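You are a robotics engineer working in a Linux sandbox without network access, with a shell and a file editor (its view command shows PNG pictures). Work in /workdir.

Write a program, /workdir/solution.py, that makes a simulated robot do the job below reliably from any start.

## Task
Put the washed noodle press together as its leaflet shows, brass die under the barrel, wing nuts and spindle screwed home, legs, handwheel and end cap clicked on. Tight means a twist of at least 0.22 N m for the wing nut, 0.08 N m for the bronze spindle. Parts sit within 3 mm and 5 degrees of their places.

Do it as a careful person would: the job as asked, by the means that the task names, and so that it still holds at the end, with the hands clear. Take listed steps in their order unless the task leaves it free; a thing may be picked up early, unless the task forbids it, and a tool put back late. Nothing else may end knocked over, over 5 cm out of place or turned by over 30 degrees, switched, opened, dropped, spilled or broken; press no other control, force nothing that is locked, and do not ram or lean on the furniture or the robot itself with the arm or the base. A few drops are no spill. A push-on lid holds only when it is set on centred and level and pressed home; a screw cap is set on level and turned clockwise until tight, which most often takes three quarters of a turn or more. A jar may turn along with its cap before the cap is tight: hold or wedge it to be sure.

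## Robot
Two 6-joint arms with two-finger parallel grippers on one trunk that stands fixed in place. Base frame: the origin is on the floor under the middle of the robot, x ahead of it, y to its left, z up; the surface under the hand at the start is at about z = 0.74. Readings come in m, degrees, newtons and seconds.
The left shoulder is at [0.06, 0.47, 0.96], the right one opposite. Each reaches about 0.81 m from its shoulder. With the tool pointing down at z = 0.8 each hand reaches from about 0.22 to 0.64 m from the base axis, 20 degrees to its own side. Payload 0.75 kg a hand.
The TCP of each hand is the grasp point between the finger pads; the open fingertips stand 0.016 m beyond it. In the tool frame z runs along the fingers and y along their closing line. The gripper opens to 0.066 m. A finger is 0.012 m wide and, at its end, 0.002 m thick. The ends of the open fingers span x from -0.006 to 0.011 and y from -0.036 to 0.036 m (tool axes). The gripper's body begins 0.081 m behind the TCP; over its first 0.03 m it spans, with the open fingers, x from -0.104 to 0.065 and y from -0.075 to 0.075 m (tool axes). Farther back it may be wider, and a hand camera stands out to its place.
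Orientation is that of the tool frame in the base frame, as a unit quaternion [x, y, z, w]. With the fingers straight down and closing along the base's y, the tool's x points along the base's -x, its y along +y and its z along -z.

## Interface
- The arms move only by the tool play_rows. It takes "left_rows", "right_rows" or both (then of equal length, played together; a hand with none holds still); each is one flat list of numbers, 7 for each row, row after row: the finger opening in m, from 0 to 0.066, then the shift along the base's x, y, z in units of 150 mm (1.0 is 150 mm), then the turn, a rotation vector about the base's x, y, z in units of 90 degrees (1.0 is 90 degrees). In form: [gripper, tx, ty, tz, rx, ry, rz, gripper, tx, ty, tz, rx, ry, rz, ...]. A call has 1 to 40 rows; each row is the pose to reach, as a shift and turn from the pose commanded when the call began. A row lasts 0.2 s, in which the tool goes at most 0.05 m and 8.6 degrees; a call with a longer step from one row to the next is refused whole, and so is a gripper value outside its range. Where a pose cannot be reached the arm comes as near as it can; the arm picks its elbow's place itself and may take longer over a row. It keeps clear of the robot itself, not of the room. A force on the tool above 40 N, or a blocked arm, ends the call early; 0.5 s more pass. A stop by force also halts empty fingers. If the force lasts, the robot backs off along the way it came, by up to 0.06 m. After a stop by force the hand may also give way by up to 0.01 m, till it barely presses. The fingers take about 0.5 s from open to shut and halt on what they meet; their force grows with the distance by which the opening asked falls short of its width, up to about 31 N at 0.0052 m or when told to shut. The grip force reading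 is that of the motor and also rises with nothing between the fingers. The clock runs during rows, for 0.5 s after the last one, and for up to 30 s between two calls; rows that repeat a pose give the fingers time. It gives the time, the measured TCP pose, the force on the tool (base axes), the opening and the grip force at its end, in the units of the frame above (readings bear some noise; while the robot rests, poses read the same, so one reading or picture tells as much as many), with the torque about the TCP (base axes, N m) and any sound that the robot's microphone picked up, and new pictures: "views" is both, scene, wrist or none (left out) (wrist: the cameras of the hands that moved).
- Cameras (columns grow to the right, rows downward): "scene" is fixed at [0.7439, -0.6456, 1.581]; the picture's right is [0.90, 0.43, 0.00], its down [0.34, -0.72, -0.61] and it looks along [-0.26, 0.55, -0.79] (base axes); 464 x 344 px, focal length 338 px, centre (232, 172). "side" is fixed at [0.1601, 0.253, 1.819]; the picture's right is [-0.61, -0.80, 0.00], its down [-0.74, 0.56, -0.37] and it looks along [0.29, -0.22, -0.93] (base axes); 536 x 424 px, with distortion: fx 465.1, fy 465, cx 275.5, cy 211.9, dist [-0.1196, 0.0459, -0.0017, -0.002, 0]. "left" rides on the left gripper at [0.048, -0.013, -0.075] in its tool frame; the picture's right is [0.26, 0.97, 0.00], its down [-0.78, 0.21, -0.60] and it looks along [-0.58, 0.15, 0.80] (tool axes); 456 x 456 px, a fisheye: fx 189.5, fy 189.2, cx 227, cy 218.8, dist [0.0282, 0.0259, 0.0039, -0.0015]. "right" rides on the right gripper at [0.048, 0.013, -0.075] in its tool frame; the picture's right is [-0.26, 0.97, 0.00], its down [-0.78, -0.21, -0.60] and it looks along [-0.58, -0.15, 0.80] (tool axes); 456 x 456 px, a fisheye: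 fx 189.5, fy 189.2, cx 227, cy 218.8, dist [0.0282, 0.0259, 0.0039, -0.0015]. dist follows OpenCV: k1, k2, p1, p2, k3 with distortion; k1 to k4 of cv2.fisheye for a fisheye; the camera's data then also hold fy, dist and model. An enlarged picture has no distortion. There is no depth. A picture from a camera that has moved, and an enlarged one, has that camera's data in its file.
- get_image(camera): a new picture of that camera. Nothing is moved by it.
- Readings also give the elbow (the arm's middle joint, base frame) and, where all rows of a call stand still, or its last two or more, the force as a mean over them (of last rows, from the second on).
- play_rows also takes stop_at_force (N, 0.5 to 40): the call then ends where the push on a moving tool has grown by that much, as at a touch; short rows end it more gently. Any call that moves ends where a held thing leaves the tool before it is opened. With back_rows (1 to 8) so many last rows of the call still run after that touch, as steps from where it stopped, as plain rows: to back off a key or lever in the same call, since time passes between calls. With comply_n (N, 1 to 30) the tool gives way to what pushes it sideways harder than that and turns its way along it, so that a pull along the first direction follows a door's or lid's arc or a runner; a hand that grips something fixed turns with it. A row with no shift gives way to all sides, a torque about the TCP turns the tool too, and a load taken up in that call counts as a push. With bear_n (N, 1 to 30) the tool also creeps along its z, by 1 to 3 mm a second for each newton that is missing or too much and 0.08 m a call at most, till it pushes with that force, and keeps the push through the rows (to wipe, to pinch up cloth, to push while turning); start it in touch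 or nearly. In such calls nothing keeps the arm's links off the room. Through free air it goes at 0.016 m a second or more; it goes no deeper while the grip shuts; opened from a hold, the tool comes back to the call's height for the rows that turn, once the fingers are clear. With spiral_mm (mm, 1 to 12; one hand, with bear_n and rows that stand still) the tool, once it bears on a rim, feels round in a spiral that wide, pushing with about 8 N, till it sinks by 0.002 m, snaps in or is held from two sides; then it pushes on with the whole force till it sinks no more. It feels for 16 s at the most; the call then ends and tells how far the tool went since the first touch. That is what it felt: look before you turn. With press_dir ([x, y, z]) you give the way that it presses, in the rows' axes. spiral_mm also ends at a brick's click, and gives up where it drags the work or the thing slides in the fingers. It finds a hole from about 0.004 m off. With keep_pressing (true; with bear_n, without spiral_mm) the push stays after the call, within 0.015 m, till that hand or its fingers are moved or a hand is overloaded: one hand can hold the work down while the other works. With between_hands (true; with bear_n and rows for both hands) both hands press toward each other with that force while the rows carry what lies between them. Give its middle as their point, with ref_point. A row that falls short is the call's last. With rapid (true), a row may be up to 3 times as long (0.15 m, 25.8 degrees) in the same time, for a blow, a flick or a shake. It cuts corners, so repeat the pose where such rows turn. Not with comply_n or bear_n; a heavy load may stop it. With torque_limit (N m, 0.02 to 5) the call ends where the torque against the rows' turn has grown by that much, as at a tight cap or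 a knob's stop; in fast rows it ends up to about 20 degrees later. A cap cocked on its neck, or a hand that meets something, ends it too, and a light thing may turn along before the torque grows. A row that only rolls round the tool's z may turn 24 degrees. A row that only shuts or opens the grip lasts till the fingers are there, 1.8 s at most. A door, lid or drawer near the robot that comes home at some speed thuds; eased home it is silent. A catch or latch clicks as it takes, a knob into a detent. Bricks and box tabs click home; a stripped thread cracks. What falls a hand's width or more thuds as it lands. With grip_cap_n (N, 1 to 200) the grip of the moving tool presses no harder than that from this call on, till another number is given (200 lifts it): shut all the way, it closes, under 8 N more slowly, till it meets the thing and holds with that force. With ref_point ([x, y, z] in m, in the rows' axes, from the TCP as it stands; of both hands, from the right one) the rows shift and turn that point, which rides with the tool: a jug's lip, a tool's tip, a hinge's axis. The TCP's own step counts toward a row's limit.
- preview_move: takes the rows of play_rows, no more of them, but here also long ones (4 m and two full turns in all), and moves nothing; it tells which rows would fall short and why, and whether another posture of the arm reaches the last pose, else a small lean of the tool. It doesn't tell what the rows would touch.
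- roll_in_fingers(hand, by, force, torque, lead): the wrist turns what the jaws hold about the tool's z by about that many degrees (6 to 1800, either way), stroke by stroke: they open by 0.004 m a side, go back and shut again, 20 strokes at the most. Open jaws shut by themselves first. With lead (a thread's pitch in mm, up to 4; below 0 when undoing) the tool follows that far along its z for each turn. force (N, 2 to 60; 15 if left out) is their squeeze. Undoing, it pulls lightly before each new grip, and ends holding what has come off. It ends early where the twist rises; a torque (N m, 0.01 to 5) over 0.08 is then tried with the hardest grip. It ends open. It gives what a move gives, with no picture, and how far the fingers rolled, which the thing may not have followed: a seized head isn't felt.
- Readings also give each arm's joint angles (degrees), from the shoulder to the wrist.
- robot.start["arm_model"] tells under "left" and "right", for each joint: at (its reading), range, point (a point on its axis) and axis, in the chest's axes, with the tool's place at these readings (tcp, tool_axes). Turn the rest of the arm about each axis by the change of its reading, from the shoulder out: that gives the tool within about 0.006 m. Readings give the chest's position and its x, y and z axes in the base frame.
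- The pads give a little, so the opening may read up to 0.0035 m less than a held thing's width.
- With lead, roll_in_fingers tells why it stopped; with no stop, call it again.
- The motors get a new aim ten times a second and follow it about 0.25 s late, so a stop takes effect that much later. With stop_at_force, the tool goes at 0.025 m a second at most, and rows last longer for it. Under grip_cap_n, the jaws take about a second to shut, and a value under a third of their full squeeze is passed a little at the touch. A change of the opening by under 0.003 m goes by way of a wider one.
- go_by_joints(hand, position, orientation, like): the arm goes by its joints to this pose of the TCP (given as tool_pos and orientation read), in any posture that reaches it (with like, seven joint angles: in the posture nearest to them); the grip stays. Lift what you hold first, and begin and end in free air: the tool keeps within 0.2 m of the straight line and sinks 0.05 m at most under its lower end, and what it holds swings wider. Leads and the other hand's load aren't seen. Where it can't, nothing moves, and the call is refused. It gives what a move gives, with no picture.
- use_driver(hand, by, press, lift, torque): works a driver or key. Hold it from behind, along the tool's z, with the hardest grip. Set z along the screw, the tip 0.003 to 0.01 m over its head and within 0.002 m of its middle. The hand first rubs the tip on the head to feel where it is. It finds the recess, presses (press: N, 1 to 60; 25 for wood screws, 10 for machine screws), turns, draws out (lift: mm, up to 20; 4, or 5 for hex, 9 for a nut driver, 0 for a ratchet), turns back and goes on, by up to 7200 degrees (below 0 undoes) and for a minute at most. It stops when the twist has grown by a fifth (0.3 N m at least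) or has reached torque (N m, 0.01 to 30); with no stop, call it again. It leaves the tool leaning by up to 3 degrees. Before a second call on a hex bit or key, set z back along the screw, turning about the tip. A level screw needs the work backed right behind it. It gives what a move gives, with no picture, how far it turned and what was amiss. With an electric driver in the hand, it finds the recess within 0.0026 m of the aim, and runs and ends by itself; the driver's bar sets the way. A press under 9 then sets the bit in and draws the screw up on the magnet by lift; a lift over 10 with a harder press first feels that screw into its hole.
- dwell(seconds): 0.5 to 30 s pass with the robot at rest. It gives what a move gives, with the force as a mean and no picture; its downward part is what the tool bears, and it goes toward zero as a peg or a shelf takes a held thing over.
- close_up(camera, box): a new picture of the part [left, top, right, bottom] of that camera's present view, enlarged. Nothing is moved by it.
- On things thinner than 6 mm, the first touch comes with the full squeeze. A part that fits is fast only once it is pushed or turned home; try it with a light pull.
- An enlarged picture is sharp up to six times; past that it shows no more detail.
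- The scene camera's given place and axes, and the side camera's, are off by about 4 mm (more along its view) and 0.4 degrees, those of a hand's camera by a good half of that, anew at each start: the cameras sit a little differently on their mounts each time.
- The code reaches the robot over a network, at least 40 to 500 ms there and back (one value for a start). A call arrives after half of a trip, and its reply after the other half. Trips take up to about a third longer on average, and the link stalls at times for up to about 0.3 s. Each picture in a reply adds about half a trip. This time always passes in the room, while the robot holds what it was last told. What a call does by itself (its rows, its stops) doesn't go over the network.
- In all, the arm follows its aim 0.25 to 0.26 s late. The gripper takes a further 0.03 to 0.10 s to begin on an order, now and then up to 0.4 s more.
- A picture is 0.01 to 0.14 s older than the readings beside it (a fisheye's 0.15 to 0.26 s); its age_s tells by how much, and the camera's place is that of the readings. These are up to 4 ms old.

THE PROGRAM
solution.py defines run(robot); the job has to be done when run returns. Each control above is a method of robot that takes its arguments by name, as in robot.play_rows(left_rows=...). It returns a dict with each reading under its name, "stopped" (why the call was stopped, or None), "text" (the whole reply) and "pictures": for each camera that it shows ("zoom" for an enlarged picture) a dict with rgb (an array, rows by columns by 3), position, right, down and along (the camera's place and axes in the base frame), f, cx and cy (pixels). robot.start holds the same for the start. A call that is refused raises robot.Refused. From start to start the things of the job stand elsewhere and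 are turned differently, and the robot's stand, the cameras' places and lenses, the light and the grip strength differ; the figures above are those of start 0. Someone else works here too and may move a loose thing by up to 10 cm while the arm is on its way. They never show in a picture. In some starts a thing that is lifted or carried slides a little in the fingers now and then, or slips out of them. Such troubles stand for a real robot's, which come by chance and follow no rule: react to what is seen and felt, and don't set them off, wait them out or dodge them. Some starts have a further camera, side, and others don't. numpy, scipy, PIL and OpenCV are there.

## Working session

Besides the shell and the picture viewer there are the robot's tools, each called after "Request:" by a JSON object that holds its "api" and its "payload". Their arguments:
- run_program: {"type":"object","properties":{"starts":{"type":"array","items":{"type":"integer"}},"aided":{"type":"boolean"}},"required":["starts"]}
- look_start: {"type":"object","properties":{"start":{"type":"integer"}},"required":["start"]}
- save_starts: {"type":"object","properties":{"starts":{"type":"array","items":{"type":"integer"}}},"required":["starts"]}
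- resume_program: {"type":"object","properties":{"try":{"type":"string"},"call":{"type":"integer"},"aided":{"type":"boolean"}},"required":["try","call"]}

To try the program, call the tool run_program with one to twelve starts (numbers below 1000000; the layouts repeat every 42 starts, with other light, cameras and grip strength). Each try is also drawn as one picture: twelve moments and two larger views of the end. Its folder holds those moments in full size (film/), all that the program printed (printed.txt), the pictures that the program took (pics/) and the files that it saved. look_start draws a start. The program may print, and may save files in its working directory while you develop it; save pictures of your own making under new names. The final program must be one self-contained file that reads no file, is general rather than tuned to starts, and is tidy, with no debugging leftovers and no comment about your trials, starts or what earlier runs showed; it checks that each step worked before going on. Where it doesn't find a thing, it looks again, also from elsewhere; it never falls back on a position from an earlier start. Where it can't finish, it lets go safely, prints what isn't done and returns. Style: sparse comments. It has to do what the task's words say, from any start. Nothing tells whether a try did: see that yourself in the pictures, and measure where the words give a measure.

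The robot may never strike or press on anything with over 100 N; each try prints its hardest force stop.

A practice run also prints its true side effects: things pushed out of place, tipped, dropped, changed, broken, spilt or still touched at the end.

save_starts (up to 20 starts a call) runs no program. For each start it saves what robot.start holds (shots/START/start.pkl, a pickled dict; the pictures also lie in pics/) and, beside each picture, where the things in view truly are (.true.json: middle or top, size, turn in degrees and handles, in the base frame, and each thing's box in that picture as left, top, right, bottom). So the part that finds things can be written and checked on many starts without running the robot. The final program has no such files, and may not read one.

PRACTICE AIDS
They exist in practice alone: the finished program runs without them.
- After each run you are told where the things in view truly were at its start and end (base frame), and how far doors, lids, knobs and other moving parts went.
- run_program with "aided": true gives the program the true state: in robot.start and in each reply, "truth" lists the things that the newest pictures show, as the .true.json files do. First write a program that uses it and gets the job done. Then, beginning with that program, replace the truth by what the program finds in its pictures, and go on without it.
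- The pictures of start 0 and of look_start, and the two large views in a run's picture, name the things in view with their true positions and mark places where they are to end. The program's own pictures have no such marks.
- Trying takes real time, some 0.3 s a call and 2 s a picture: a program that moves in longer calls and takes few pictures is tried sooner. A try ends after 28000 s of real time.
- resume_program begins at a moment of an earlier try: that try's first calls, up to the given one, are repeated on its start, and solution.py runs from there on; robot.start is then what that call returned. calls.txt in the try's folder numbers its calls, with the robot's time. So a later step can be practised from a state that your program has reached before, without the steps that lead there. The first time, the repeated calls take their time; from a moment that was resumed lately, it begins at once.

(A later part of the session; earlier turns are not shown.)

```bash
cd /workdir; wc -l src/*.py dev/*.py; cat src/a_geom.py src/b_parts.py
```

```text
   249 src/a_geom.py
   188 src/b_parts.py
   231 src/c_vision.py
   299 src/d_arm.py
   224 src/e_search.py
   323 src/f_plan.py
   430 src/g_work.py
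    36 src/h_job.py
    50 dev/basic.py
    28 dev/cam.py
     8 dev/ed.py
    51 dev/fitdims.py
    70 dev/lib.py
    13 dev/mont.py
    20 dev/rect.py
     7 dev/s1.py
     5 dev/s2.py
    37 dev/s3.py
    31 dev/s4.py
    10 dev/s5.py
    10 dev/s6.py
    19 dev/s7.py
    18 dev/s8.py
    30 dev/s9.py
    15 dev/t1.py
    10 dev/t10.py
    41 dev/t11.py
     8 dev/t12.py
    27 dev/t2.py
    11 dev/t3.py
    29 dev/t4.py
    16 dev/t5.py
    23 dev/t6.py
    34 dev/t7.py
    10 dev/t8.py
    11 dev/t9.py
    28 dev/x1.py
  2650 total
"""Assembles the noodle press.

Every part has a small geometric model. Its edges are fitted to the pictures to find the part, to learn where the
soft arms truly are, and to line up what a hand holds with its place. The base is fixed near the end of the arms'
reach, so grasps are planned with a leaning tool and checked for room.
"""
import functools
import heapq
import itertools
import re

import cv2
import numpy as np
from scipy.spatial.transform import Rotation

cv2.setNumThreads(1)

MM = 0.001
DEG = np.pi / 180
BENCH = 0.74
PIXEL_MIDDLE = 0.5
HANDS = ("left", "right")
UP = np.array([0.0, 0.0, 1.0])


# ---------------------------------------------------------------- frames

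def norm(v):
    return float(np.linalg.norm(v))


def unit(v):
    return np.asarray(v, float) / (np.linalg.norm(v, axis=-1, keepdims=True) + 1e-12)


def wrap(a, period=2 * np.pi):
    return (a + period / 2) % period - period / 2


def rot(v):
    return cv2.Rodrigues(np.asarray(v, float))[0]


def rotvec(R):
    return Rotation.from_matrix(R).as_rotvec()


def frame(t=(0, 0, 0), R=None):
    T = np.eye(4)
    T[:3, 3] = t
    if R is not None:
        T[:3, :3] = R
    return T


def flat(x, y, z, yaw=0.0):
    return frame((x, y, z), rot([0, 0, yaw]))


def inv(T):
    return frame(-T[:3, :3].T @ T[:3, 3], T[:3, :3].T)


def apply(T, P):
    return np.asarray(P) @ T[:3, :3].T + T[:3, 3]


def shifted(T, d):
    return frame(T[:3, 3] + d, T[:3, :3])


def nudged(T, x, pivot=None):
    """T shifted by x[:3] and turned by x[3:] about pivot, all in the outer frame."""
    pivot = T[:3, 3] if pivot is None else pivot
    R = rot(x[3:])
    return frame(pivot + R @ (T[:3, 3] - pivot) + x[:3], R @ T[:3, :3])


def gap(A, B):
    """The shift and turn that take A to B."""
    return np.r_[B[:3, 3] - A[:3, 3], rotvec(B[:3, :3] @ A[:3, :3].T)]


def yaw_of(T):
    return float(np.arctan2(T[1, 0], T[0, 0]))


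def lean_of(T):
    return float(np.arccos(np.clip(T[2, 2], -1, 1)))


def spin(T, angle):
    return T @ flat(0, 0, 0, angle)


def skews(P):
    S = np.zeros(P.shape[:-1] + (3, 3))
    S[..., 0, 1], S[..., 0, 2], S[..., 1, 2] = -P[..., 2], P[..., 1], -P[..., 0]
    return S - np.swapaxes(S, -1, -2)


# ---------------------------------------------------------------- shapes

class Shape:
    """A part made of upright rounds and slabs (given in mm): its edges, outlines and solid volume."""

    def __init__(self):
        self.points, self.tangents = np.zeros((0, 3)), np.zeros((0, 3))
        self.flanks = np.zeros((0, 5))
        self.solids = []
        self.low, self.high = np.full(3, 1.0), np.full(3, -1.0)

    def _add(self, P, T):
        self.points = np.vstack([self.points, P * MM])
        self.tangents = np.vstack([self.tangents, T])

    def _solid(self, at, z0, z1, half, boxy, holes):
        at, half = np.array(at) * MM, np.array(half) * MM
        self.solids.append((at, z0 * MM, z1 * MM, half, boxy, np.array(holes, float).reshape(-1, 3) * MM))
        self.low = np.minimum(self.low, [*(at - half), z0 * MM])
        self.high = np.maximum(self.high, [*(at + half), z1 * MM])

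    def arc(self, z, r, at=(0, 0), start=0.0, sweep=2 * np.pi, count=None):
        count = count or max(4, int(sweep / np.pi * (8 + 0.9 * r)))
        a = start + sweep * (np.arange(count) + 0.5) / count
        c, s = np.cos(a), np.sin(a)
        self._add(np.c_[at[0] + r * c, at[1] + r * s, 0 * a + z], np.c_[-s, c, 0 * a])
        return self

    def line(self, a, b, count=None):
        a, b = np.array(a, float), np.array(b, float)
        count = count or max(3, int(norm(b - a) / 5))
        self._add(a + np.outer((np.arange(count) + 0.5) / count, b - a), np.tile(unit(b - a), (count, 1)))
        return self

    def round(self, z0, z1, r0, r1=None, bore=0.0, at=(0, 0), rims="bt", bores="bt", flank=True):
        r1 = r0 if r1 is None else r1
        for key, z, r in (("b", z0, r0), ("t", z1, r1)):
            if key in rims:
                self.arc(z, r, at)
            if bore and key in bores:
                self.arc(z, bore, at)
        if flank:
            count = 1 + int(np.sqrt(z1 - z0) * 2)
            u = (np.arange(count) + 0.5) / count
            rows = np.c_[0 * u + at[0], 0 * u + at[1], z0 + u * (z1 - z0), r0 + u * (r1 - r0)] * MM
            self.flanks = np.vstack([self.flanks, np.c_[rows, 0 * u + (r1 - r0) / (z1 - z0)]])
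        self._solid(at, z0, z1, [min(r0, r1)] * 2, False, [(*at, bore)] if bore else [])
        return self

    def slab(self, z0, z1, hx, hy, corner=0.0, holes=(), at=(0, 0), rims="bt", spacing=5):
        corners = [(at[0] + sx * (hx - corner), at[1] + sy * (hy - corner)) for sx, sy in ((1, 1), (-1, 1), (-1, -1), (1, -1))]
        for key, z in (("b", z0), ("t", z1)):
            if key not in rims:
                continue
            for k, (x, y) in enumerate(corners):
                (u, v), out = corners[k - 1], corner * np.array([np.cos(k * np.pi / 2), np.sin(k * np.pi / 2), 0])
                self.line(out + (u, v, z), out + (x, y, z), max(3, int(np.hypot(x - u, y - v) / spacing)))
                if corner > 3:
                    self.arc(z, corner, (x, y), k * np.pi / 2, np.pi / 2, int(2 + 2.5 * corner / spacing))
            for x, y, r in holes:
                self.arc(z, r, (x, y))
        if corner > 10:
            for xy in corners:
                self.round(z0, z1, corner, at=xy, rims="")
                self.solids[-1] = self.solids[-1][:-1] + (np.array(holes) * MM,)
            self._solid(at, z0, z1, (hx, hy - corner), True, holes)
            hx -= corner
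        self._solid(at, z0, z1, (hx, hy), True, holes)
        return self

    @property
    def middle(self):
        return (self.low + self.high) / 2

    @property
    def radius(self):
        return norm(self.high - self.low) / 2

    def hull(self):
        """Points spread over the surface."""
        P = np.vstack([self.edges(eye)[0] for eye in ([1, 0, 0], [0, 1, 0])])
        return P[np.unique(np.rint(P / 0.007), axis=0, return_index=True)[1]]

    def edges(self, eye):
        """Points and tangents of all edges and outlines for a viewer at eye."""
        x, y, z, r, slope = self.flanks.T
        dx, dy = eye[0] - x, eye[1] - y
        half = np.arccos(np.clip((r + slope * (eye[2] - z)) / (np.hypot(dx, dy) + 1e-9), -1, 1))
        P, T = [self.points], [self.tangents]
        for side in (-1, 1):
            a = np.arctan2(dy, dx) + side * half
            P.append(np.c_[x + r * np.cos(a), y + r * np.sin(a), z])
            T.append(unit(np.c_[slope * np.cos(a), slope * np.sin(a), 0 * a + 1]))
        return np.vstack(P), np.vstack(T)

    def hides(self, P, eye, grow):
        """Which points the shape, grown by that much, hides from eye."""
        hidden = np.zeros(len(P), bool)
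        D = eye - P
        D = np.where(np.abs(D) < 1e-9, 1e-9, D)
        flat_sq = D[:, 0] ** 2 + D[:, 1] ** 2

        def through_circle(x, y, r):
            ox, oy = P[:, 0] - x, P[:, 1] - y
            b = (ox * D[:, 0] + oy * D[:, 1]) / flat_sq
            disc = b * b - (ox * ox + oy * oy - r * r) / flat_sq
            root = np.where(disc > 0, np.sqrt(np.abs(disc)), -9.0)
            return -b - root, -b + root

        def through_band(axis, lo, hi):
            a, b = (lo - P[:, axis]) / D[:, axis], (hi - P[:, axis]) / D[:, axis]
            return np.minimum(a, b), np.maximum(a, b)

        for at, z0, z1, half, boxy, holes in self.solids:
            spans = [through_band(2, z0 - grow, z1 + grow)]
            if boxy:
                spans += [through_band(k, at[k] - half[k] - grow, at[k] + half[k] + grow) for k in (0, 1)]
            else:
                spans.append(through_circle(*at, half[0] + grow))
            enter = np.maximum(np.max([s[0] for s in spans], 0), 0)
            leave = np.minimum(np.min([s[1] for s in spans], 0), 1)
            hit = leave > enter
            if hit.any():
                for x, y, r in holes:
                    a, b = through_circle(x, y, r - grow)
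                    hit &= ~((a <= enter) & (b >= leave))
                hidden |= hit
        return hidden

    def distance(self, P):
        """Distance of points from the solid volume, below zero inside."""
        best = np.full(len(P), 1.0)
        for at, z0, z1, half, boxy, holes in self.solids:
            d = P[:, :2] - at
            if boxy:
                d = np.abs(d) - half
                side = np.hypot(*np.maximum(d, 0).T) + np.minimum(d.max(1), 0)
            else:
                side = np.hypot(*d.T) - half[0]
            for x, y, r in holes:
                side = np.maximum(side, r - np.hypot(P[:, 0] - x, P[:, 1] - y))
            tall = np.maximum(z0 - P[:, 2], P[:, 2] - z1)
            outside = np.hypot(np.maximum(side, 0), np.maximum(tall, 0))
            best = np.minimum(best, outside + np.minimum(np.maximum(side, tall), 0))
        return best


PEGS = [(80 * a, 36 * b) for a in (-1, 1) for b in (-1, 1)]
AXIS_Y, POST_X, RING_X, RING_Y = 30, 58, 40, -55


def make_shapes():
    base = Shape().slab(0, 16, 105, 85, rims="").slab(0.6, 15.9, 104.4, 84.4, 2, rims="b")
    for s in (-1, 1):
        base.line((-102, s * 84.4, 15.7), (102, s * 84.4, 15.7)).line((s * 104.4, -82, 15.7), (s * 104.4, 82, 15.7))
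        base.round(16, 21, 26.45, bore=22.8, at=(s * RING_X, RING_Y))
    base.solids = base.solids[2:] + [(np.zeros(2), 0.001, 0.0156, np.array([0.1043, 0.0843]), True, np.zeros((0, 3)))]
    base.round(16, 20.1, 37.75, bore=34.5, at=(0, AXIS_Y))
    for x, y in PEGS:
        base.round(16, 30.4, 4.95, at=(x, y + AXIS_Y)).round(30.4, 32, 4.95, 3.6, at=(x, y + AXIS_Y), rims="t")

    table = Shape().slab(0, 8, 95, 50, 8, [(x, y, 5.55) for x, y in PEGS] + [(0, 0, 17.9)]).round(8, 18, 25.15, bore=22.85)
    nut = Shape().round(0, 10, 9, bore=4.55)
    for s in (-1, 1):
        at = (s * POST_X, 0)
        table.round(8, 108, 6.45, at=at).round(108, 132.8, 3.95, at=at).round(132.8, 134, 3.95, 2.8, at=at, rims="t")
        nut.slab(3.2, 18.4, 5.5, 1.7, at=(s * 13.2, 0), spacing=1.1)
        for a in (-1, 1):
            nut.line((s * 18.6, a * 1.6, 4), (s * 18.6, a * 1.6, 17.5), 12).line((s * 7.8, a * 1.6, 11), (s * 7.8, a * 1.6, 17.5), 6)

    return {
        "base": base,
        "leg": Shape().round(0, 60, 10.9).round(60, 69.3, 4.95).round(69.3, 71, 4.95, 3.2, rims="t").arc(17, 10.9),
        "dish": Shape().round(0, 9, 32.5, 35.6, 30.5, rims="b", bores="").round(9, 18, 35.6, 38.8, 33.5, rims="", bores="")
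        .round(18, 27.6, 38.8, 42, 36.6, rims="t", bores="").round(0, 3, 31, rims="", flank=False).arc(3.2, 30.3),
        "table": table,
        "seal": Shape().round(0.4, 4.7, 29.35, bore=25.9),
        "stand": Shape().round(0, 10, 28.7, rims="b").round(10, 12.8, 24.3, rims="t", flank=False),
        "die": Shape().round(0, 16.8, 22).round(16.8, 18, 22, 20.8, rims="", flank=False),
        "barrel": Shape().round(0, 70, 29.15, bore=26.5),
        "piston": Shape().round(0, 14, 25.35).round(14, 74.2, 8.95).round(74.2, 76, 7.5, rims="", flank=False),
        "lid": Shape().round(7, 16, 29.1, bore=9.8).round(0, 7, 25.3, bore=9.8, rims="b", bores="b"),
        "yoke": Shape().slab(0, 14, 75, 18, 11, [(-POST_X, 0, 4.4), (POST_X, 0, 4.4), (0, 0, 6.45)], spacing=2),
        "nut": nut,
        "spindle": Shape().round(0, 34, 5.85).round(34, 48, 14.8).round(48, 75.5, 4.95).round(75.5, 77, 3.8, rims="", flank=False),
        "wheel": Shape().round(0, 10, 41.5, bore=32.7).round(0, 17, 13.9, bore=5.4),
        "cap": Shape().round(0, 14.3, 10.95).round(14.3, 19.6, 10.95, 6.6, rims="t"),
        "holder": Shape().slab(0, 5, 25, 25).round(5, 25, 12, bore=7),
    }


SHAPES = make_shapes()


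# ---------------------------------------------------------------- arm kinematics

UPPER_ARM, FOREARM, WRIST = 0.3059, 0.3, 0.1998
TOOL_AXES = np.array([[0, 0, 1.0], [0, 1, 0], [-1, 0, 0]])
DOWN = np.diag([-1.0, 1, -1])


def about(axis, angle):
    """Turns about one axis, for any array of angles."""
    angle = np.asarray(angle, float)
    R = np.zeros(angle.shape + (3, 3))
    i, j = (axis + 1) % 3, (axis + 2) % 3
    R[..., axis, axis] = 1
    R[..., i, i] = R[..., j, j] = np.cos(angle)
    R[..., j, i] = np.sin(angle)
    R[..., i, j] = -np.sin(angle)
    return R


def tool_turn(azimuth, tilt, roll=0.0):
    """The tool pointing down, then leaning so that the fingers point out along azimuth."""
    return about(2, azimuth) @ about(1, -np.asarray(tilt)) @ DOWN @ about(2, roll)


def joints_for(shoulder, T):
    """Waist, shoulder, elbow, forearm roll, wrist bend and wrist roll for any array of tool poses."""
    w = T[..., :3, 3] - WRIST * T[..., :3, 2] - shoulder
    d = np.linalg.norm(w, axis=-1)
    waist = np.arctan2(w[..., 1], w[..., 0])
    lift = np.arccos(np.clip((UPPER_ARM ** 2 + d * d - FOREARM ** 2) / (2 * UPPER_ARM * d), -1, 1))
    elbow = np.arccos(np.clip((d * d - UPPER_ARM ** 2 - FOREARM ** 2) / (2 * UPPER_ARM * FOREARM), -1, 1))
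    pitch = -np.arcsin(w[..., 2] / d) - lift
    M = np.swapaxes(about(2, waist) @ about(1, pitch + elbow), -1, -2) @ T[..., :3, :3] @ TOOL_AXES.T
    bend = np.arccos(np.clip(M[..., 0, 0], -1, 1))
    return np.stack([waist, pitch, elbow, np.arctan2(M[..., 1, 0], -M[..., 2, 0]), bend,
                     np.arctan2(M[..., 0, 1], M[..., 0, 2])], -1)


def forward(shoulder, q):
    """The tool pose, and each joint's point and axis, for any array of joint angles."""
    R, p, points, axes = np.eye(3), np.zeros(q.shape[:-1] + (3,)) + shoulder, [], []
    for j, (axis, length) in enumerate(zip((2, 1, 1, 0, 1, 0), (0, UPPER_ARM, FOREARM, 0, 0, WRIST))):
        R = R @ about(axis, q[..., j])
        points.append(p)
        axes.append(R[..., axis])
        p = p + length * R[..., 0]
    T = np.zeros(q.shape[:-1] + (4, 4))
    T[..., :3, :3], T[..., :3, 3], T[..., 3, 3] = R @ TOOL_AXES, p, 1
    return T, np.array(points), np.array(axes)


def reach_margin(q):
    """How far joint angles lie inside the arm's limits, in metres at the wrist (a degree counts as 3 mm)."""
    stretch = np.sqrt(UPPER_ARM ** 2 + FOREARM ** 2 + 2 * UPPER_ARM * FOREARM * np.cos(np.maximum(q[..., 2], 0)))
    q = q / DEG
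    turns = np.min([-9.8 - q[..., 1], (q[..., 4] - 8) / 2, 124 - q[..., 4], 110 - np.abs(q[..., 3]),
                    172 - np.abs(q[..., 5]), 160 - q[..., 2]], 0)
    return np.minimum(0.603 - stretch, turns * 3 * MM)


# ---------------------------------------------------------------- the gripper's shape

FINGER = [(16, -2, 7, 2.5), (0, -7.7, 10.4, 10), (-16, -13.5, 14, 17), (-35, -20, 18, 24), (-58, -26, 24, 26)]
FINGER_OUTLINE = [((-1.9, 0, 16.4), (-25.7, 6.6, -50)), ((6.9, 3.9, 17.2), (18, 24.6, -35)), ((0, 0, 16.4), (5.5, 0, 16.3))]
BODY = [((-14, 26), (-75, 75), (-100, -81)), ((-22, 26), (-72, 72), (-120, -100)), ((-34, 22), (-28, 28), (-145, -95)),
        ((-104, -56), (-22, 22), (-140, -84)), ((-60, -30), (-11, 11), (-138, -110)), ((-30, 30), (-32, 32), (-225, -145))]
CAMERA_BOX = {"left": ((34, 66), (-30, 4), (-104, -76)), "right": ((34, 66), (-4, 30), (-104, -76))}


def boxes(rows):
    shape = Shape()
    for (x0, x1), (y0, y1), (z0, z1) in rows:
        shape.slab(z0, z1, (x1 - x0) / 2, (y1 - y0) / 2, at=((x0 + x1) / 2, (y0 + y1) / 2), rims="")
    return shape


def finger_at(z):
    table = np.array(FINGER[::-1], float)
    return [np.interp(z, table[:, 0], table[:, k]) for k in (1, 2, 3)]


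def finger_shape(side):
    cuts = [16, 11, 6, 0, -7, -15, -25, -36, -48, -62, -81]
    rows = []
    for z1, z0 in zip(cuts, cuts[1:]):
        x0, x1, thick = finger_at(max((z0 + z1) / 2, -58))
        rows.append(((x0, x1), sorted((0, side * thick)), (z0, z1)))
    return boxes(rows)


FINGER_SHAPES = {side: finger_shape(side) for side in (-1, 1)}
BODY_SHAPE = boxes(BODY)


def hand_bodies(T, width, grow):
    fingers = [(shape, T @ frame((0, side * width / 2, 0)), grow) for side, shape in FINGER_SHAPES.items()]
    return fingers + [(BODY_SHAPE, T, grow)]


LIMB = Shape().round(-40, 340, 52, rims="", flank=False)


def arm_bodies(shoulder, q):
    T, points, _ = forward(shoulder, q)
    bodies = hand_bodies(T, 0.066, 0.02)
    for a, b in ((points[1], points[2]), (points[2], points[3]), (points[1], points[1] - UP * 0.3 + 1e-3)):
        turn = unit(np.cross(UP, b - a)) * np.arccos(unit(b - a)[2])
        bodies.append((LIMB, frame(a, rot(turn)), 0.01))
    return bodies


def skin(rows, spacing):
    """Points on the faces of boxes given in mm."""
    points = []
    for box in rows:
        axes = [np.linspace(lo, hi, int((hi - lo) / spacing) + 2) for lo, hi in box]
        block = np.stack(np.meshgrid(*axes, indexing="ij"), -1)
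        inner = np.zeros(block.shape[:3], bool)
        inner[1:-1, 1:-1, 1:-1] = True
        points.append(block[~inner])
    return np.vstack(points) * MM


def finger_skin():
    points = []
    for z in np.r_[16, 12, 7, np.arange(0, -81, -8)]:
        x0, x1, thick = finger_at(z)
        points += [(x, y, z) for x in np.linspace(x0, x1, int((x1 - x0) / 9) + 2) for y in np.linspace(0, thick, int(thick / 12) + 2)]
    return np.array(points) * MM


FINGER_SKIN = finger_skin()
BODY_SKINS = {hand: skin(BODY + [CAMERA_BOX[hand]], 13) for hand in HANDS}


def hand_skin(hand, width):
    """Points on the hand; how much nearer than the rest each may come to things; and which lie on the pads."""
    finger = FINGER_SKIN + [0, width / 2, 0]
    P = np.vstack([finger, finger * [1, -1, 1], BODY_SKINS[hand]])
    pads = (np.abs(np.abs(P[:, 1]) - width / 2) < 1e-6) & (np.arange(len(P)) < 2 * len(finger))
    return P, np.interp(P[:, 2], [-0.03, 0.016], [0, 7 * MM]), pads
```

```bash
cd /workdir; cat src/c_vision.py src/d_arm.py
```

```text
# ---------------------------------------------------------------- pictures and edge fitting

class View:
    """A picture with its lens and the best known pose of its camera."""

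    def __init__(self, picture):
        self.rgb = np.ascontiguousarray(picture["rgb"])
        self.size = np.array(self.rgb.shape[1::-1])
        self.focal = np.array([picture["f"], picture.get("fy", picture["f"])], float)
        self.centre = np.array([picture["cx"], picture["cy"]], float) - PIXEL_MIDDLE
        self.model, self.dist = picture.get("model"), picture.get("dist")
        axes = np.array([picture["right"], picture["down"], picture["along"]], float).T
        self.given = frame(picture["position"], Rotation.from_matrix(axes).as_matrix())
        self.pose = self.given.copy()
        self.blockers = []
        self._slopes = None

    @property
    def eye(self):
        return self.pose[:3, 3]

    def lens(self, Q):
        z = Q[..., 2:]
        if self.model == "fisheye":
            r = np.linalg.norm(Q[..., :2], axis=-1, keepdims=True) + 1e-12
            t = np.arctan2(r, z)
            k, s = self.dist, t * t
            uv = Q[..., :2] * (t * (1 + s * (k[0] + s * (k[1] + s * (k[2] + s * k[3])))) / r)
        else:
            uv = Q[..., :2] / np.maximum(z, 1e-4)
            if self.model == "radial":
                k1, k2, p1, p2, k3 = self.dist
                u, v = np.clip(uv[..., 0], -1.3, 1.3), np.clip(uv[..., 1], -1.3, 1.3)
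                s = u * u + v * v
                g = 1 + s * (k1 + s * (k2 + s * k3))
                uv = np.stack([u * g + 2 * p1 * u * v + p2 * (s + 2 * u * u), v * g + p1 * (s + 2 * v * v) + 2 * p2 * u * v], -1)
        return uv * self.focal + self.centre

    def project(self, P):
        return self.lens((np.asarray(P) - self.eye) @ self.pose[:3, :3])

    def inside(self, uv, margin=3):
        ok = np.all((uv > margin) & (uv < self.size - 1 - margin), -1)
        if self.model == "fisheye":
            ok &= np.linalg.norm(uv - self.centre, axis=-1) < 0.47 * self.size[0] - margin
        return ok

    @property
    def slopes(self):
        if self._slopes is None:
            image = cv2.GaussianBlur(np.sqrt(self.rgb.astype(np.float32) + 20) * 20, (0, 0), 0.8)
            self._slopes = [cv2.Sobel(image, cv2.CV_32F, 1 - k, k, ksize=3, scale=1 / 8) for k in (0, 1)]
        return self._slopes

    def strength(self, uv, normal):
        """Colour change across the normal at pixels uv (N, K, 2), damped where the change runs another way."""
        uv = uv.astype(np.float32)
        gx, gy = (cv2.remap(g, uv, None, cv2.INTER_LINEAR) for g in self.slopes)
        nx, ny = (normal[:, k, None, None].astype(np.float32) for k in (0, 1))
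        across, along = ((gx * nx + gy * ny) ** 2).mean(-1), ((gy * nx - gx * ny) ** 2).mean(-1)
        return np.sqrt(across) * (across / (across + along + 0.05)) ** 2

    def colours(self, P):
        uv = self.project(P).astype(np.float32)
        return cv2.remap(self.rgb, uv.reshape(1, -1, 2), None, cv2.INTER_LINEAR)[0].astype(float)

    def hidden(self, P, others):
        """Which points lie behind the given (shape, pose, margin) bodies or behind the robot."""
        hidden = np.zeros(len(P), bool)
        ray = self.eye - P
        length_sq = (ray ** 2).sum(1) + 1e-12
        for shape, T, grow in list(others) + self.blockers:
            to = apply(T, shape.middle) - P
            near = to - ray * np.clip((to * ray).sum(1) / length_sq, 0, 1)[:, None]
            test = np.nonzero(~hidden & ((near ** 2).sum(1) < (shape.radius + grow) ** 2))[0]
            if len(test):
                back = inv(T)
                hidden[test] = shape.hides(apply(back, P[test]), apply(back, self.eye), grow)
        return hidden

    def visible_edges(self, shape, T, others=()):
        P, D = shape.edges(apply(inv(T), self.eye))
        P, D = apply(T, P), D @ T[:3, :3].T
        keep = self.inside(self.project(P))
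        P, D = P[keep], D[keep]
        keep = ~self.hidden(P, [(shape, T, -0.12 * MM), *others])
        return P[keep], D[keep]


class Edges:
    """Model edge points of one view, with the picture's edges found along their normals."""

    PEAKS = 6

    def __init__(self, view, P, D):
        self.view, self.P = view, P
        self.uv = view.project(P)
        jac = np.stack([view.project(P + e * 1e-5) - self.uv for e in np.eye(3)], -1) / 1e-5
        self.tangent = unit(np.einsum("nij,nj->ni", jac, D))
        self.normal = self.tangent[:, ::-1] * [1, -1]
        self.pull = np.einsum("ni,nij->nj", self.normal, jac)

    def jacobian(self, pivot):
        return np.c_[self.pull, np.cross(self.P - pivot, self.pull)]

    def search(self, reach):
        steps = np.arange(-reach - 1, reach + 2.0)
        line = self.uv[:, None] + steps[None, :, None] * self.normal[:, None]
        g = sum(self.view.strength(line + k * self.tangent[:, None], self.normal) for k in (-1.5, 0, 1.5)) / 3
        a, b, c = g[:, :-2], g[:, 1:-1], g[:, 2:]
        peak = (b >= a) & (b > c) & self.view.inside(line[:, 1:-1], 1)
        worth = np.where(peak, b * b / (b * b + 2.0 ** 2) * (0.6 + 0.4 * b / (b + 10)), 0)
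        where = steps[1:-1] + 0.5 * (a - c) / np.minimum(a - 2 * b + c, -1e-6) * peak
        order = np.argsort(-worth, 1)[:, :self.PEAKS + reach // 4]
        return np.take_along_axis(where, order, 1), np.take_along_axis(worth, order, 1)


def solve_edges(J, where, worth, start, reach, rng):
    """The change x, in units of its prior's spread, that lays the model edges (moving by J x) on found ones."""
    size = J.shape[1]
    per_point = min(1.0, 120 / len(J))

    def merit(x, width):
        miss = (where - (J @ x)[:, None]) / width
        return (worth * np.exp(-0.5 * miss * miss)).max(1).sum() * per_point - 0.25 * np.sum((x + start) ** 2)

    def settle(x, widths):
        for width in widths:
            w = worth * np.exp(-0.5 * ((where - (J @ x)[:, None]) / width) ** 2)
            total = w.sum(1)
            aim = (w * where).sum(1) / (total + 1e-9)
            weight = total / (total + 0.15) * worth.max(1) * per_point / max(width, 1.0) ** 2
            H = (J.T * weight) @ J + np.eye(size)
            x = np.linalg.solve(H, J.T @ (weight * aim) - start)
        return x, H

    seeds = [np.zeros(size)]
    if reach > 6:
        cells = np.arange(-reach - 2, reach + 3)
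        rows = np.arange(len(J))[::max(1, len(J) // 200)]
        cloud = rng.normal(size=(1200, size)) * rng.uniform(0.2, 1.4, (1200, 1)) - start
        for width in np.geomspace(reach / 6, 1.3, 4):
            table = (worth[rows, None] * np.exp(-0.5 * ((where[rows, None] - cells[:, None]) / width) ** 2)).max(2)
            table = (table - 0.7 * table.mean(1, keepdims=True)).astype(np.float32)
            index = np.clip(np.rint(cloud @ J[rows].T).astype(int) + reach + 2, 0, len(cells) - 1)
            score = table[np.arange(len(rows)), index].mean(1) * 120 - 0.25 * ((cloud + start) ** 2).sum(1)
            best = cloud[np.argsort(-score)[:24]]
            step = np.linalg.cholesky(np.linalg.inv(J[rows].T @ J[rows] / len(rows) / width ** 2 + 4 * np.eye(size)))
            jitter = rng.normal(size=(600, size)) @ step.T * rng.uniform(0.1, 0.9, (600, 1))
            cloud = np.vstack([best, np.repeat(best, 25, 0) + jitter])
        seeds += list(best[:12:3])
    tries = [settle(x, (2.0, 1.5, 1.2, 1.0, 0.8, 0.8)) for x in seeds]
    x, H = max(tries, key=lambda t: merit(t[0], 0.9))
    miss = np.abs(where - (J @ x)[:, None])
    return x, H, float((worth * (miss < 1.3)).max(1).mean())


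class Fit:
    """A fitted pose, its covariance as shift and turn about pivot, and how well the edges agreed."""

    def __init__(self, pose, cov=None, pivot=None, quality=0.0, count=0):
        self.pose, self.cov, self.pivot, self.quality, self.count = pose, cov, pivot, quality, count


def fit_pose(T, spread, pivot, edges_at, sign, rounds=3, most=40):
    """Refines T within spread (6 x n) about pivot; edges_at(T) gives the Edges that move with it, or against it."""
    rng = np.random.default_rng(1)
    x, fit = np.zeros(spread.shape[1]), Fit(T)
    for k in range(rounds):
        groups = [e for e in edges_at(fit.pose) if len(e.P)]
        if sum(len(e.P) for e in groups) < 12:
            return Fit(T)
        J = sign * np.vstack([e.jacobian(pivot + spread[:3] @ x) for e in groups]) @ spread
        reach = int(np.clip(2.5 * np.percentile(np.linalg.norm(J, axis=1), 80), 4, most))
        reach = min(reach, (most, 9, 4)[min(k, 2)])
        found = [e.search(reach) for e in groups]
        step, H, quality = solve_edges(J, np.vstack([f[0] for f in found]), np.vstack([f[1] for f in found]), x, reach, rng)
        x = x + step
        fit = Fit(nudged(T, spread @ x, pivot), spread @ np.linalg.inv(H) @ spread.T, pivot, quality, len(J))
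    return fit


def thinned(P, D, most):
    keep = np.linspace(0, len(P) - 1, most).astype(int) if len(P) > most else slice(None)
    return P[keep], D[keep]


def fit_body(views, shape, T, spread, others=(), **options):
    def edges_at(pose):
        return [Edges(v, *evenly(v, *v.visible_edges(shape, pose, others), 260)) for v in views]

    return fit_pose(T, spread, apply(T, shape.middle), edges_at, 1, **options)


def spread_of(shift, turn):
    """Columns of independent errors: shift in mm and turn in degrees, each one number or three."""
    S = np.diag(np.r_[np.broadcast_to(shift, 3) * MM, np.broadcast_to(turn, 3) * DEG])
    return S[:, np.diag(S) > 0]


def fit_camera(views, bodies, T, spread, extra=(), **options):
    """Refines the pose T that the views' cameras ride on, from the edges of known (shape, pose) bodies."""
    mounts = [inv(T) @ v.pose for v in views]
    riders = [[(s, inv(T) @ pose, grow) for s, pose, grow in v.blockers] for v in views]

    def carry(pose):
        for v, mount, rider in zip(views, mounts, riders):
            v.pose, v.blockers = pose @ mount, [(s, pose @ local, grow) for s, local, grow in rider]

    def edges_at(pose):
        carry(pose)
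        groups = []
        for v in views:
            seen = [v.visible_edges(s, at, [(o, p, -0.12 * MM) for o, p in bodies if p is not at] + list(extra)) for s, at in bodies]
            groups.append(Edges(v, *evenly(v, np.vstack([p for p, _ in seen]), np.vstack([d for _, d in seen]), 500)))
        return groups

    fit = fit_pose(T, spread, T[:3, 3], edges_at, -1, **options)
    carry(fit.pose)
    return fit


def evenly(view, P, D, most):
    """Edge points thinned so that none crowd in the picture."""
    if len(P):
        cell = np.floor(view.project(P) / 4).astype(int)
        keep = np.sort(np.unique(cell[:, 0] * 4096 + cell[:, 1], return_index=True)[1])
        P, D = P[keep], D[keep]
    return thinned(P, D, most)




# ---------------------------------------------------------------- arms

OPEN = 0.066
JOINT_ZEROS = np.array([0, -78.795, -11.19, 0, -0.04, 0])
FRICTION = np.array([0.13, 1.15, 0.42, 0.1, 0.14, 0.1]) * DEG
SAG = np.array([0, 0.2, 0.09, 0.65, 0.65, 0]) * DEG
GIVE = np.array([0.09, 0.2, 0.09, 0.65, 0.65, 0.65]) * DEG
JOINT_LIMITS = np.array([[-170, -170, 3, -170, -100, -174], [170, -9.1, 165, 170, 125, 174]]) * DEG
STILL = np.array([0.015, 0.015, 0.03, 0.04, 0.03, 0.04]) * DEG
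OFFSET_SPREAD = np.array([1.3, 1.3, 1.3, 3, 3, 2.5]) * DEG
LINK_MASSES = (0.8, 0.7, 0.2, 0.7)


class Setback(Exception):
    """A step did not go as planned."""


def jacobian_at(shoulder, q):
    T, points, axes = forward(shoulder, q)
    return T, np.r_[np.cross(axes, T[:3, 3] - points).T, axes.T]


def weight_torques(shoulder, q):
    T, P, A = forward(shoulder, q)
    centres = [(P[1] + P[2]) / 2, (P[2] + P[3]) / 2, P[4], P[5] + 0.08 * T[:3, 2]]
    loads = list(zip(LINK_MASSES, centres, (2, 3, 4, 6)))
    return np.array([sum(m * 9.8 * np.cross(UP, c - P[j]) @ A[j] for m, c, k in loads if k > j) for j in range(6)])


class Misreading:
    """Learns how the true tool pose differs from the read one: joint offsets plus a part that varies with posture."""

    def __init__(self, shoulder):
        self.shoulder, self.samples, self.solved = shoulder, [], None

    def rigid_part(self):
        """The joints' offsets and the shoulder's shift."""
        if self.solved is None:
            return np.zeros(6), np.zeros(3)
        x = self.solved[1].T @ self.solved[3]
        return x[:6] * OFFSET_SPREAD, x[6:9] * 7 * MM

    def features(self, q):
        T, J = jacobian_at(self.shoulder, q)
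        slide = np.r_[np.eye(3), np.zeros((3, 3))]
        return np.hstack([J * OFFSET_SPREAD, slide * 7 * MM, slide @ T[:3, :3] * 2 * MM])

    def kernel(self, qa, Fa, qb, Fb):
        apart = (((qa[:, None] - qb[None]) / [0.3, 0.35, 0.5, 0.6, 0.6, 1.0]) ** 2).sum(-1)
        local = np.diag([2.2 * MM] * 3 + [0.55 * DEG] * 3) ** 2
        return Fa @ Fb.T + np.kron(0.85 * np.exp(-0.5 * apart) + 0.15 * np.exp(-8 * apart), local)

    def add(self, q, error, cov):
        noise = cov + np.diag([0.35 * MM] * 3 + [0.1 * DEG] * 3) ** 2
        self.samples = [s for s in self.samples if np.abs(s[0] - q).max() > 0.05][-45:] + [(q, self.features(q), error, noise)]
        qs, F = np.array([s[0] for s in self.samples]), np.vstack([s[1] for s in self.samples])
        K = self.kernel(qs, F, qs, F)
        for i, s in enumerate(self.samples):
            K[6 * i:6 * i + 6, 6 * i:6 * i + 6] += s[3]
        K = np.linalg.inv(K)
        self.solved = qs, F, K, K @ np.concatenate([s[2] for s in self.samples])

    def predict(self, q):
        F = self.features(q)
        cov = self.kernel(q[None], F, q[None], F)
        if self.solved is None:
            return np.zeros(6), cov
        qs, Fs, K, weights = self.solved
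        cross = self.kernel(q[None], F, qs, Fs)
        return cross @ weights, cov - cross @ K @ cross.T


class Arm:
    """One arm. Its moves are aimed at read poses, and lead each joint by the lag that its friction causes."""

    def __init__(self, link, hand):
        self.link, self.hand = link, hand
        start = link.last
        self.shoulder = np.array(start["arm_model"][hand]["point"][1]) + np.round(start["chest position"], 3)
        self.signs = np.array([-1, 1, 1, -1, 1, -1]) if hand == "left" else np.ones(6)
        self.misreading = Misreading(self.shoulder)
        self.command = self.reported
        self.opening = OPEN
        self.learned = np.zeros((2, 6))
        self.held, self.load = None, 0.0
        self.eye = start["pictures"][hand]
        self.mount = self.find_mount()

    def reading(self, name):
        return self.link.last[f"{self.hand}_{name}"]

    @property
    def reported(self):
        return frame(self.reading("tool_pos"), Rotation.from_quat(self.reading("orientation")).as_matrix())

    @property
    def angles(self):
        """The joint angles that agree best with the angles and the pose as read."""
        q = (np.delete(self.reading("joint angles"), 2) * self.signs + JOINT_ZEROS) * DEG
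        T, J = jacobian_at(self.shoulder, q)
        weights = 1 / np.array([0.12 * MM] * 3 + [0.09 * DEG] * 3)
        J = J * weights[:, None]
        return q + np.linalg.solve(J.T @ J + np.eye(6) / (0.03 * DEG) ** 2, J.T @ (gap(T, self.reported) * weights))

    @property
    def read(self):
        return self.pose_at(self.angles)

    @property
    def width(self):
        return float(self.reading("gripper_width"))

    def joints(self, T):
        return joints_for(self.shoulder, T)

    def pose_at(self, q):
        return forward(self.shoulder, q)[0]

    def true_of(self, T):
        return nudged(T, self.misreading.predict(self.joints(T))[0])

    def read_of(self, T):
        guess = T
        for _ in range(3):
            guess = nudged(T, -self.misreading.predict(self.joints(guess))[0])
        return guess

    def true_joints(self, T):
        """The joint readings, roughly, for any array of true tool poses."""
        offsets, shift = self.misreading.rigid_part()
        return joints_for(self.shoulder + shift, T) - offsets

    def rough_pose(self, q):
        offsets, shift = self.misreading.rigid_part()
        return forward(self.shoulder + shift, q + offsets)[0]

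    def margin(self, T):
        return reach_margin(self.true_joints(T))

    def forearm(self, T):
        """Points under and beside the forearm for an array of tool poses."""
        _, points, axes = forward(self.shoulder, self.joints(T))
        below = np.cross(axes[2], axes[3])
        ring = np.stack([below, axes[2], -axes[2], unit(below + axes[2]), unit(below - axes[2])], 1) * 0.038
        return np.concatenate([(points[3] - axes[3] * back)[:, None] + ring for back in np.arange(0, 0.2, 0.025)], 1)

    def lags(self, q):
        """Command minus joint angle while each joint runs down (row 0) or up (row 1)."""
        load = weight_torques(self.shoulder, q)
        friction = FRICTION + np.eye(6)[1] * 0.12 * DEG * (load[1] - 7)
        sag = self.give(q, self.load * UP) - load * SAG
        return np.array([sag - friction, sag + friction]) + self.learned

    def give(self, q, force):
        """How far the joints yield when the tool exerts a force (and torque)."""
        return jacobian_at(self.shoulder, q)[1][:len(force)].T @ force * GIVE

    def resync(self, T=None):
        """Makes the commanded pose known again."""
        T = self.command if T is None else T
        self.link.call("go_by_joints", hand=self.hand, position=T[:3, 3].tolist(), like=list(self.reading("joint angles")),
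                       orientation=Rotation.from_matrix(T[:3, :3]).as_quat().tolist())
        self.command = T

    def play(self, poses, openings=None, **options):
        """Plays commanded poses, with further rows between any that lie too far apart."""
        openings = [self.opening] * len(poses) if openings is None else openings
        steps, last = [], self.command
        for T, opening in zip(poses, openings):
            d = gap(last, T)
            count = int(max(norm(d[:3]) / 0.047, norm(d[3:]) / (8.2 * DEG))) + 1
            steps += [(nudged(last, d * (k + 1) / count), opening) for k in range(count)]
            last = T
        while steps:
            rows = []
            for T, opening in steps[:40]:
                d = gap(self.command, T)
                if norm(d[3:]) > 170 * DEG:
                    break
                rows += [float(opening), *(d[:3] / 0.15).tolist(), *(d[3:] / (90 * DEG)).tolist()]
            (T, self.opening), steps = steps[len(rows) // 7 - 1], steps[len(rows) // 7:]
            reply = self.link.call("play_rows", **{f"{self.hand}_rows": rows}, **options)
            self.command = T
            if reply["stopped"] or "out of reach" in reply["text"]:
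                self.command = self.read
                raise Setback(f"the {self.hand} arm was stopped ({reply['stopped'] or 'out of reach'})")
        return reply

    def follow(self, path, learn=True, force=(0, 0, 0), **options):
        """Runs through joint angles, one set to a row, after a row that takes up the friction; bears with force."""
        q = self.angles
        lead, ways, poses = self.joints(self.command) - q - self.give(q, force), np.zeros(6), []
        for target in path:
            (low, high), give = self.lags(target), self.give(target, force)
            moves = np.abs(target - q) > STILL
            ways = np.where(moves, np.sign(target - q), ways)
            before, lead = lead, np.where(ways > 0, high, np.where(ways < 0, low, lead))
            if not poses and np.abs(lead - before)[1:3].max() > 0.5 * DEG:
                poses.append(self.pose_at(q + give + before + 0.85 * (lead - before)))
            q = np.where(moves, target, q)
            poses.append(self.pose_at(np.clip(target + give + lead, *JOINT_LIMITS)))
        reply = self.play(poses, **options)
        if learn:
            miss = np.clip(target - self.angles, -0.5 * FRICTION, 0.5 * FRICTION)
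            for j in np.nonzero(ways)[0]:
                self.learned[int(ways[j] > 0), j] += miss[j] * (0.6 if j == 1 else 0.3)
        return reply

    def line(self, *poses, pace=5 * MM, **options):
        """Goes straight to one read pose after the other, slowing toward each."""
        start, path = self.read, []
        for T in poses:
            d = gap(start, T)
            count = int(max(norm(d[:3]), norm(d[3:]) * 0.15) / pace) + 2
            path += [self.joints(nudged(start, d * (1 - (1 - k / count) ** 2))) for k in range(1, count + 1)]
            start = T
        return self.follow(path, **options)

    def lift(self, height):
        """Lifts what the fingers hold, and weighs it by how far the arm falls short."""
        aim = shifted(self.read, height * UP)
        self.line(aim, learn=False)
        q = self.angles
        sink = (jacobian_at(self.shoulder, q)[1] @ self.give(q, UP))[2]
        self.load = float(np.clip(self.load + (aim[2, 3] - self.read[2, 3]) / sink, 0, 8))

    def push(self, q, forces, **options):
        """Leans on what the hand touches at joint angles q with one force (and torque) after the other."""
        low, high = self.lags(q)
        poses = []
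        for force in forces:
            give = self.give(q, force)
            command = q + give + (low + high) / 2 + np.clip(2 * give, (low - high) / 2, (high - low) / 2)
            poses.append(self.pose_at(np.clip(command, *JOINT_LIMITS)))
        return self.play(poses, **options)

    def grip(self, *openings, force=200):
        self.play([self.command] * (len(openings) + 1), openings + openings[-1:], grip_cap_n=force)

    def views(self, *balls, whole=False):
        """The hand camera's pictures of (centre, radius) balls, placed where the hand is believed, and that pose."""
        self.link.call("dwell", seconds=0.6)
        lens, tool = View(self.eye), self.true_of(self.read)
        lens.pose = tool @ self.mount
        views = [self.link.enlarged(self.hand, lens, *ball) for ball in balls]
        if whole:
            views.append(View(self.link.call("get_image", camera=self.hand)["pictures"][self.hand]))
        tool = self.true_of(self.read)
        for view in views:
            view.pose, view.blockers = tool @ self.mount, hand_bodies(tool, self.width + 2 * MM, 1.5 * MM)
        return views, tool

    def find_mount(self):
        """Places the camera on the hand by the outlines of the open fingers."""
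        view = View(self.eye)
        view.pose = inv(self.reported) @ view.given
        outline = Shape()
        for side in (-1, 1):
            for a, b in FINGER_OUTLINE:
                ends = (np.array([a, b]) + [0, self.width / MM / 2, 0]) * [1, side, 1]
                outline.line(*ends, count=int(norm(ends[1] - ends[0]) / 2) + 1)

        def edges_at(pose):
            view.pose = pose
            return [Edges(view, outline.points, outline.tangents)]

        fit = fit_pose(view.pose, spread_of([2, 2, 3], 0.25), view.eye, edges_at, -1, rounds=4)
        return fit.pose


class Link:
    """The robot and its latest readings."""

    def __init__(self, robot):
        self.robot, self.last, self.sounds = robot, dict(robot.start), []

    def call(self, name, **arguments):
        try:
            reply = getattr(self.robot, name)(**arguments)
        except self.robot.Refused as refusal:
            raise Setback(f"{name} was refused: {refusal}") from None
        self.last.update(reply)
        for line in reply["text"].splitlines():
            if line.startswith("heard"):
                self.sounds += re.findall("snap|pop|crack|thud", line)
        DEV.call(name, arguments, reply)  # dev
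        return reply

    def enlarged(self, camera, view, centre, radius):
        """An enlarged picture that holds the ball round centre."""
        ray = unit(centre - view.eye)
        side = unit(np.cross(ray, view.pose[:3, 1]))
        ring = [np.cos(a) * side + np.sin(a) * np.cross(ray, side) for a in np.arange(8) * np.pi / 4]
        uv = view.project(centre + radius * np.array(ring))
        low, high = np.clip(uv.min(0), 0, view.size - 20), np.clip(uv.max(0), 20, view.size)
        box = [int(v) for v in np.r_[low, np.maximum(high, low + 20)]]
        return View(self.call("close_up", camera=camera, box=box)["pictures"]["zoom"])
```

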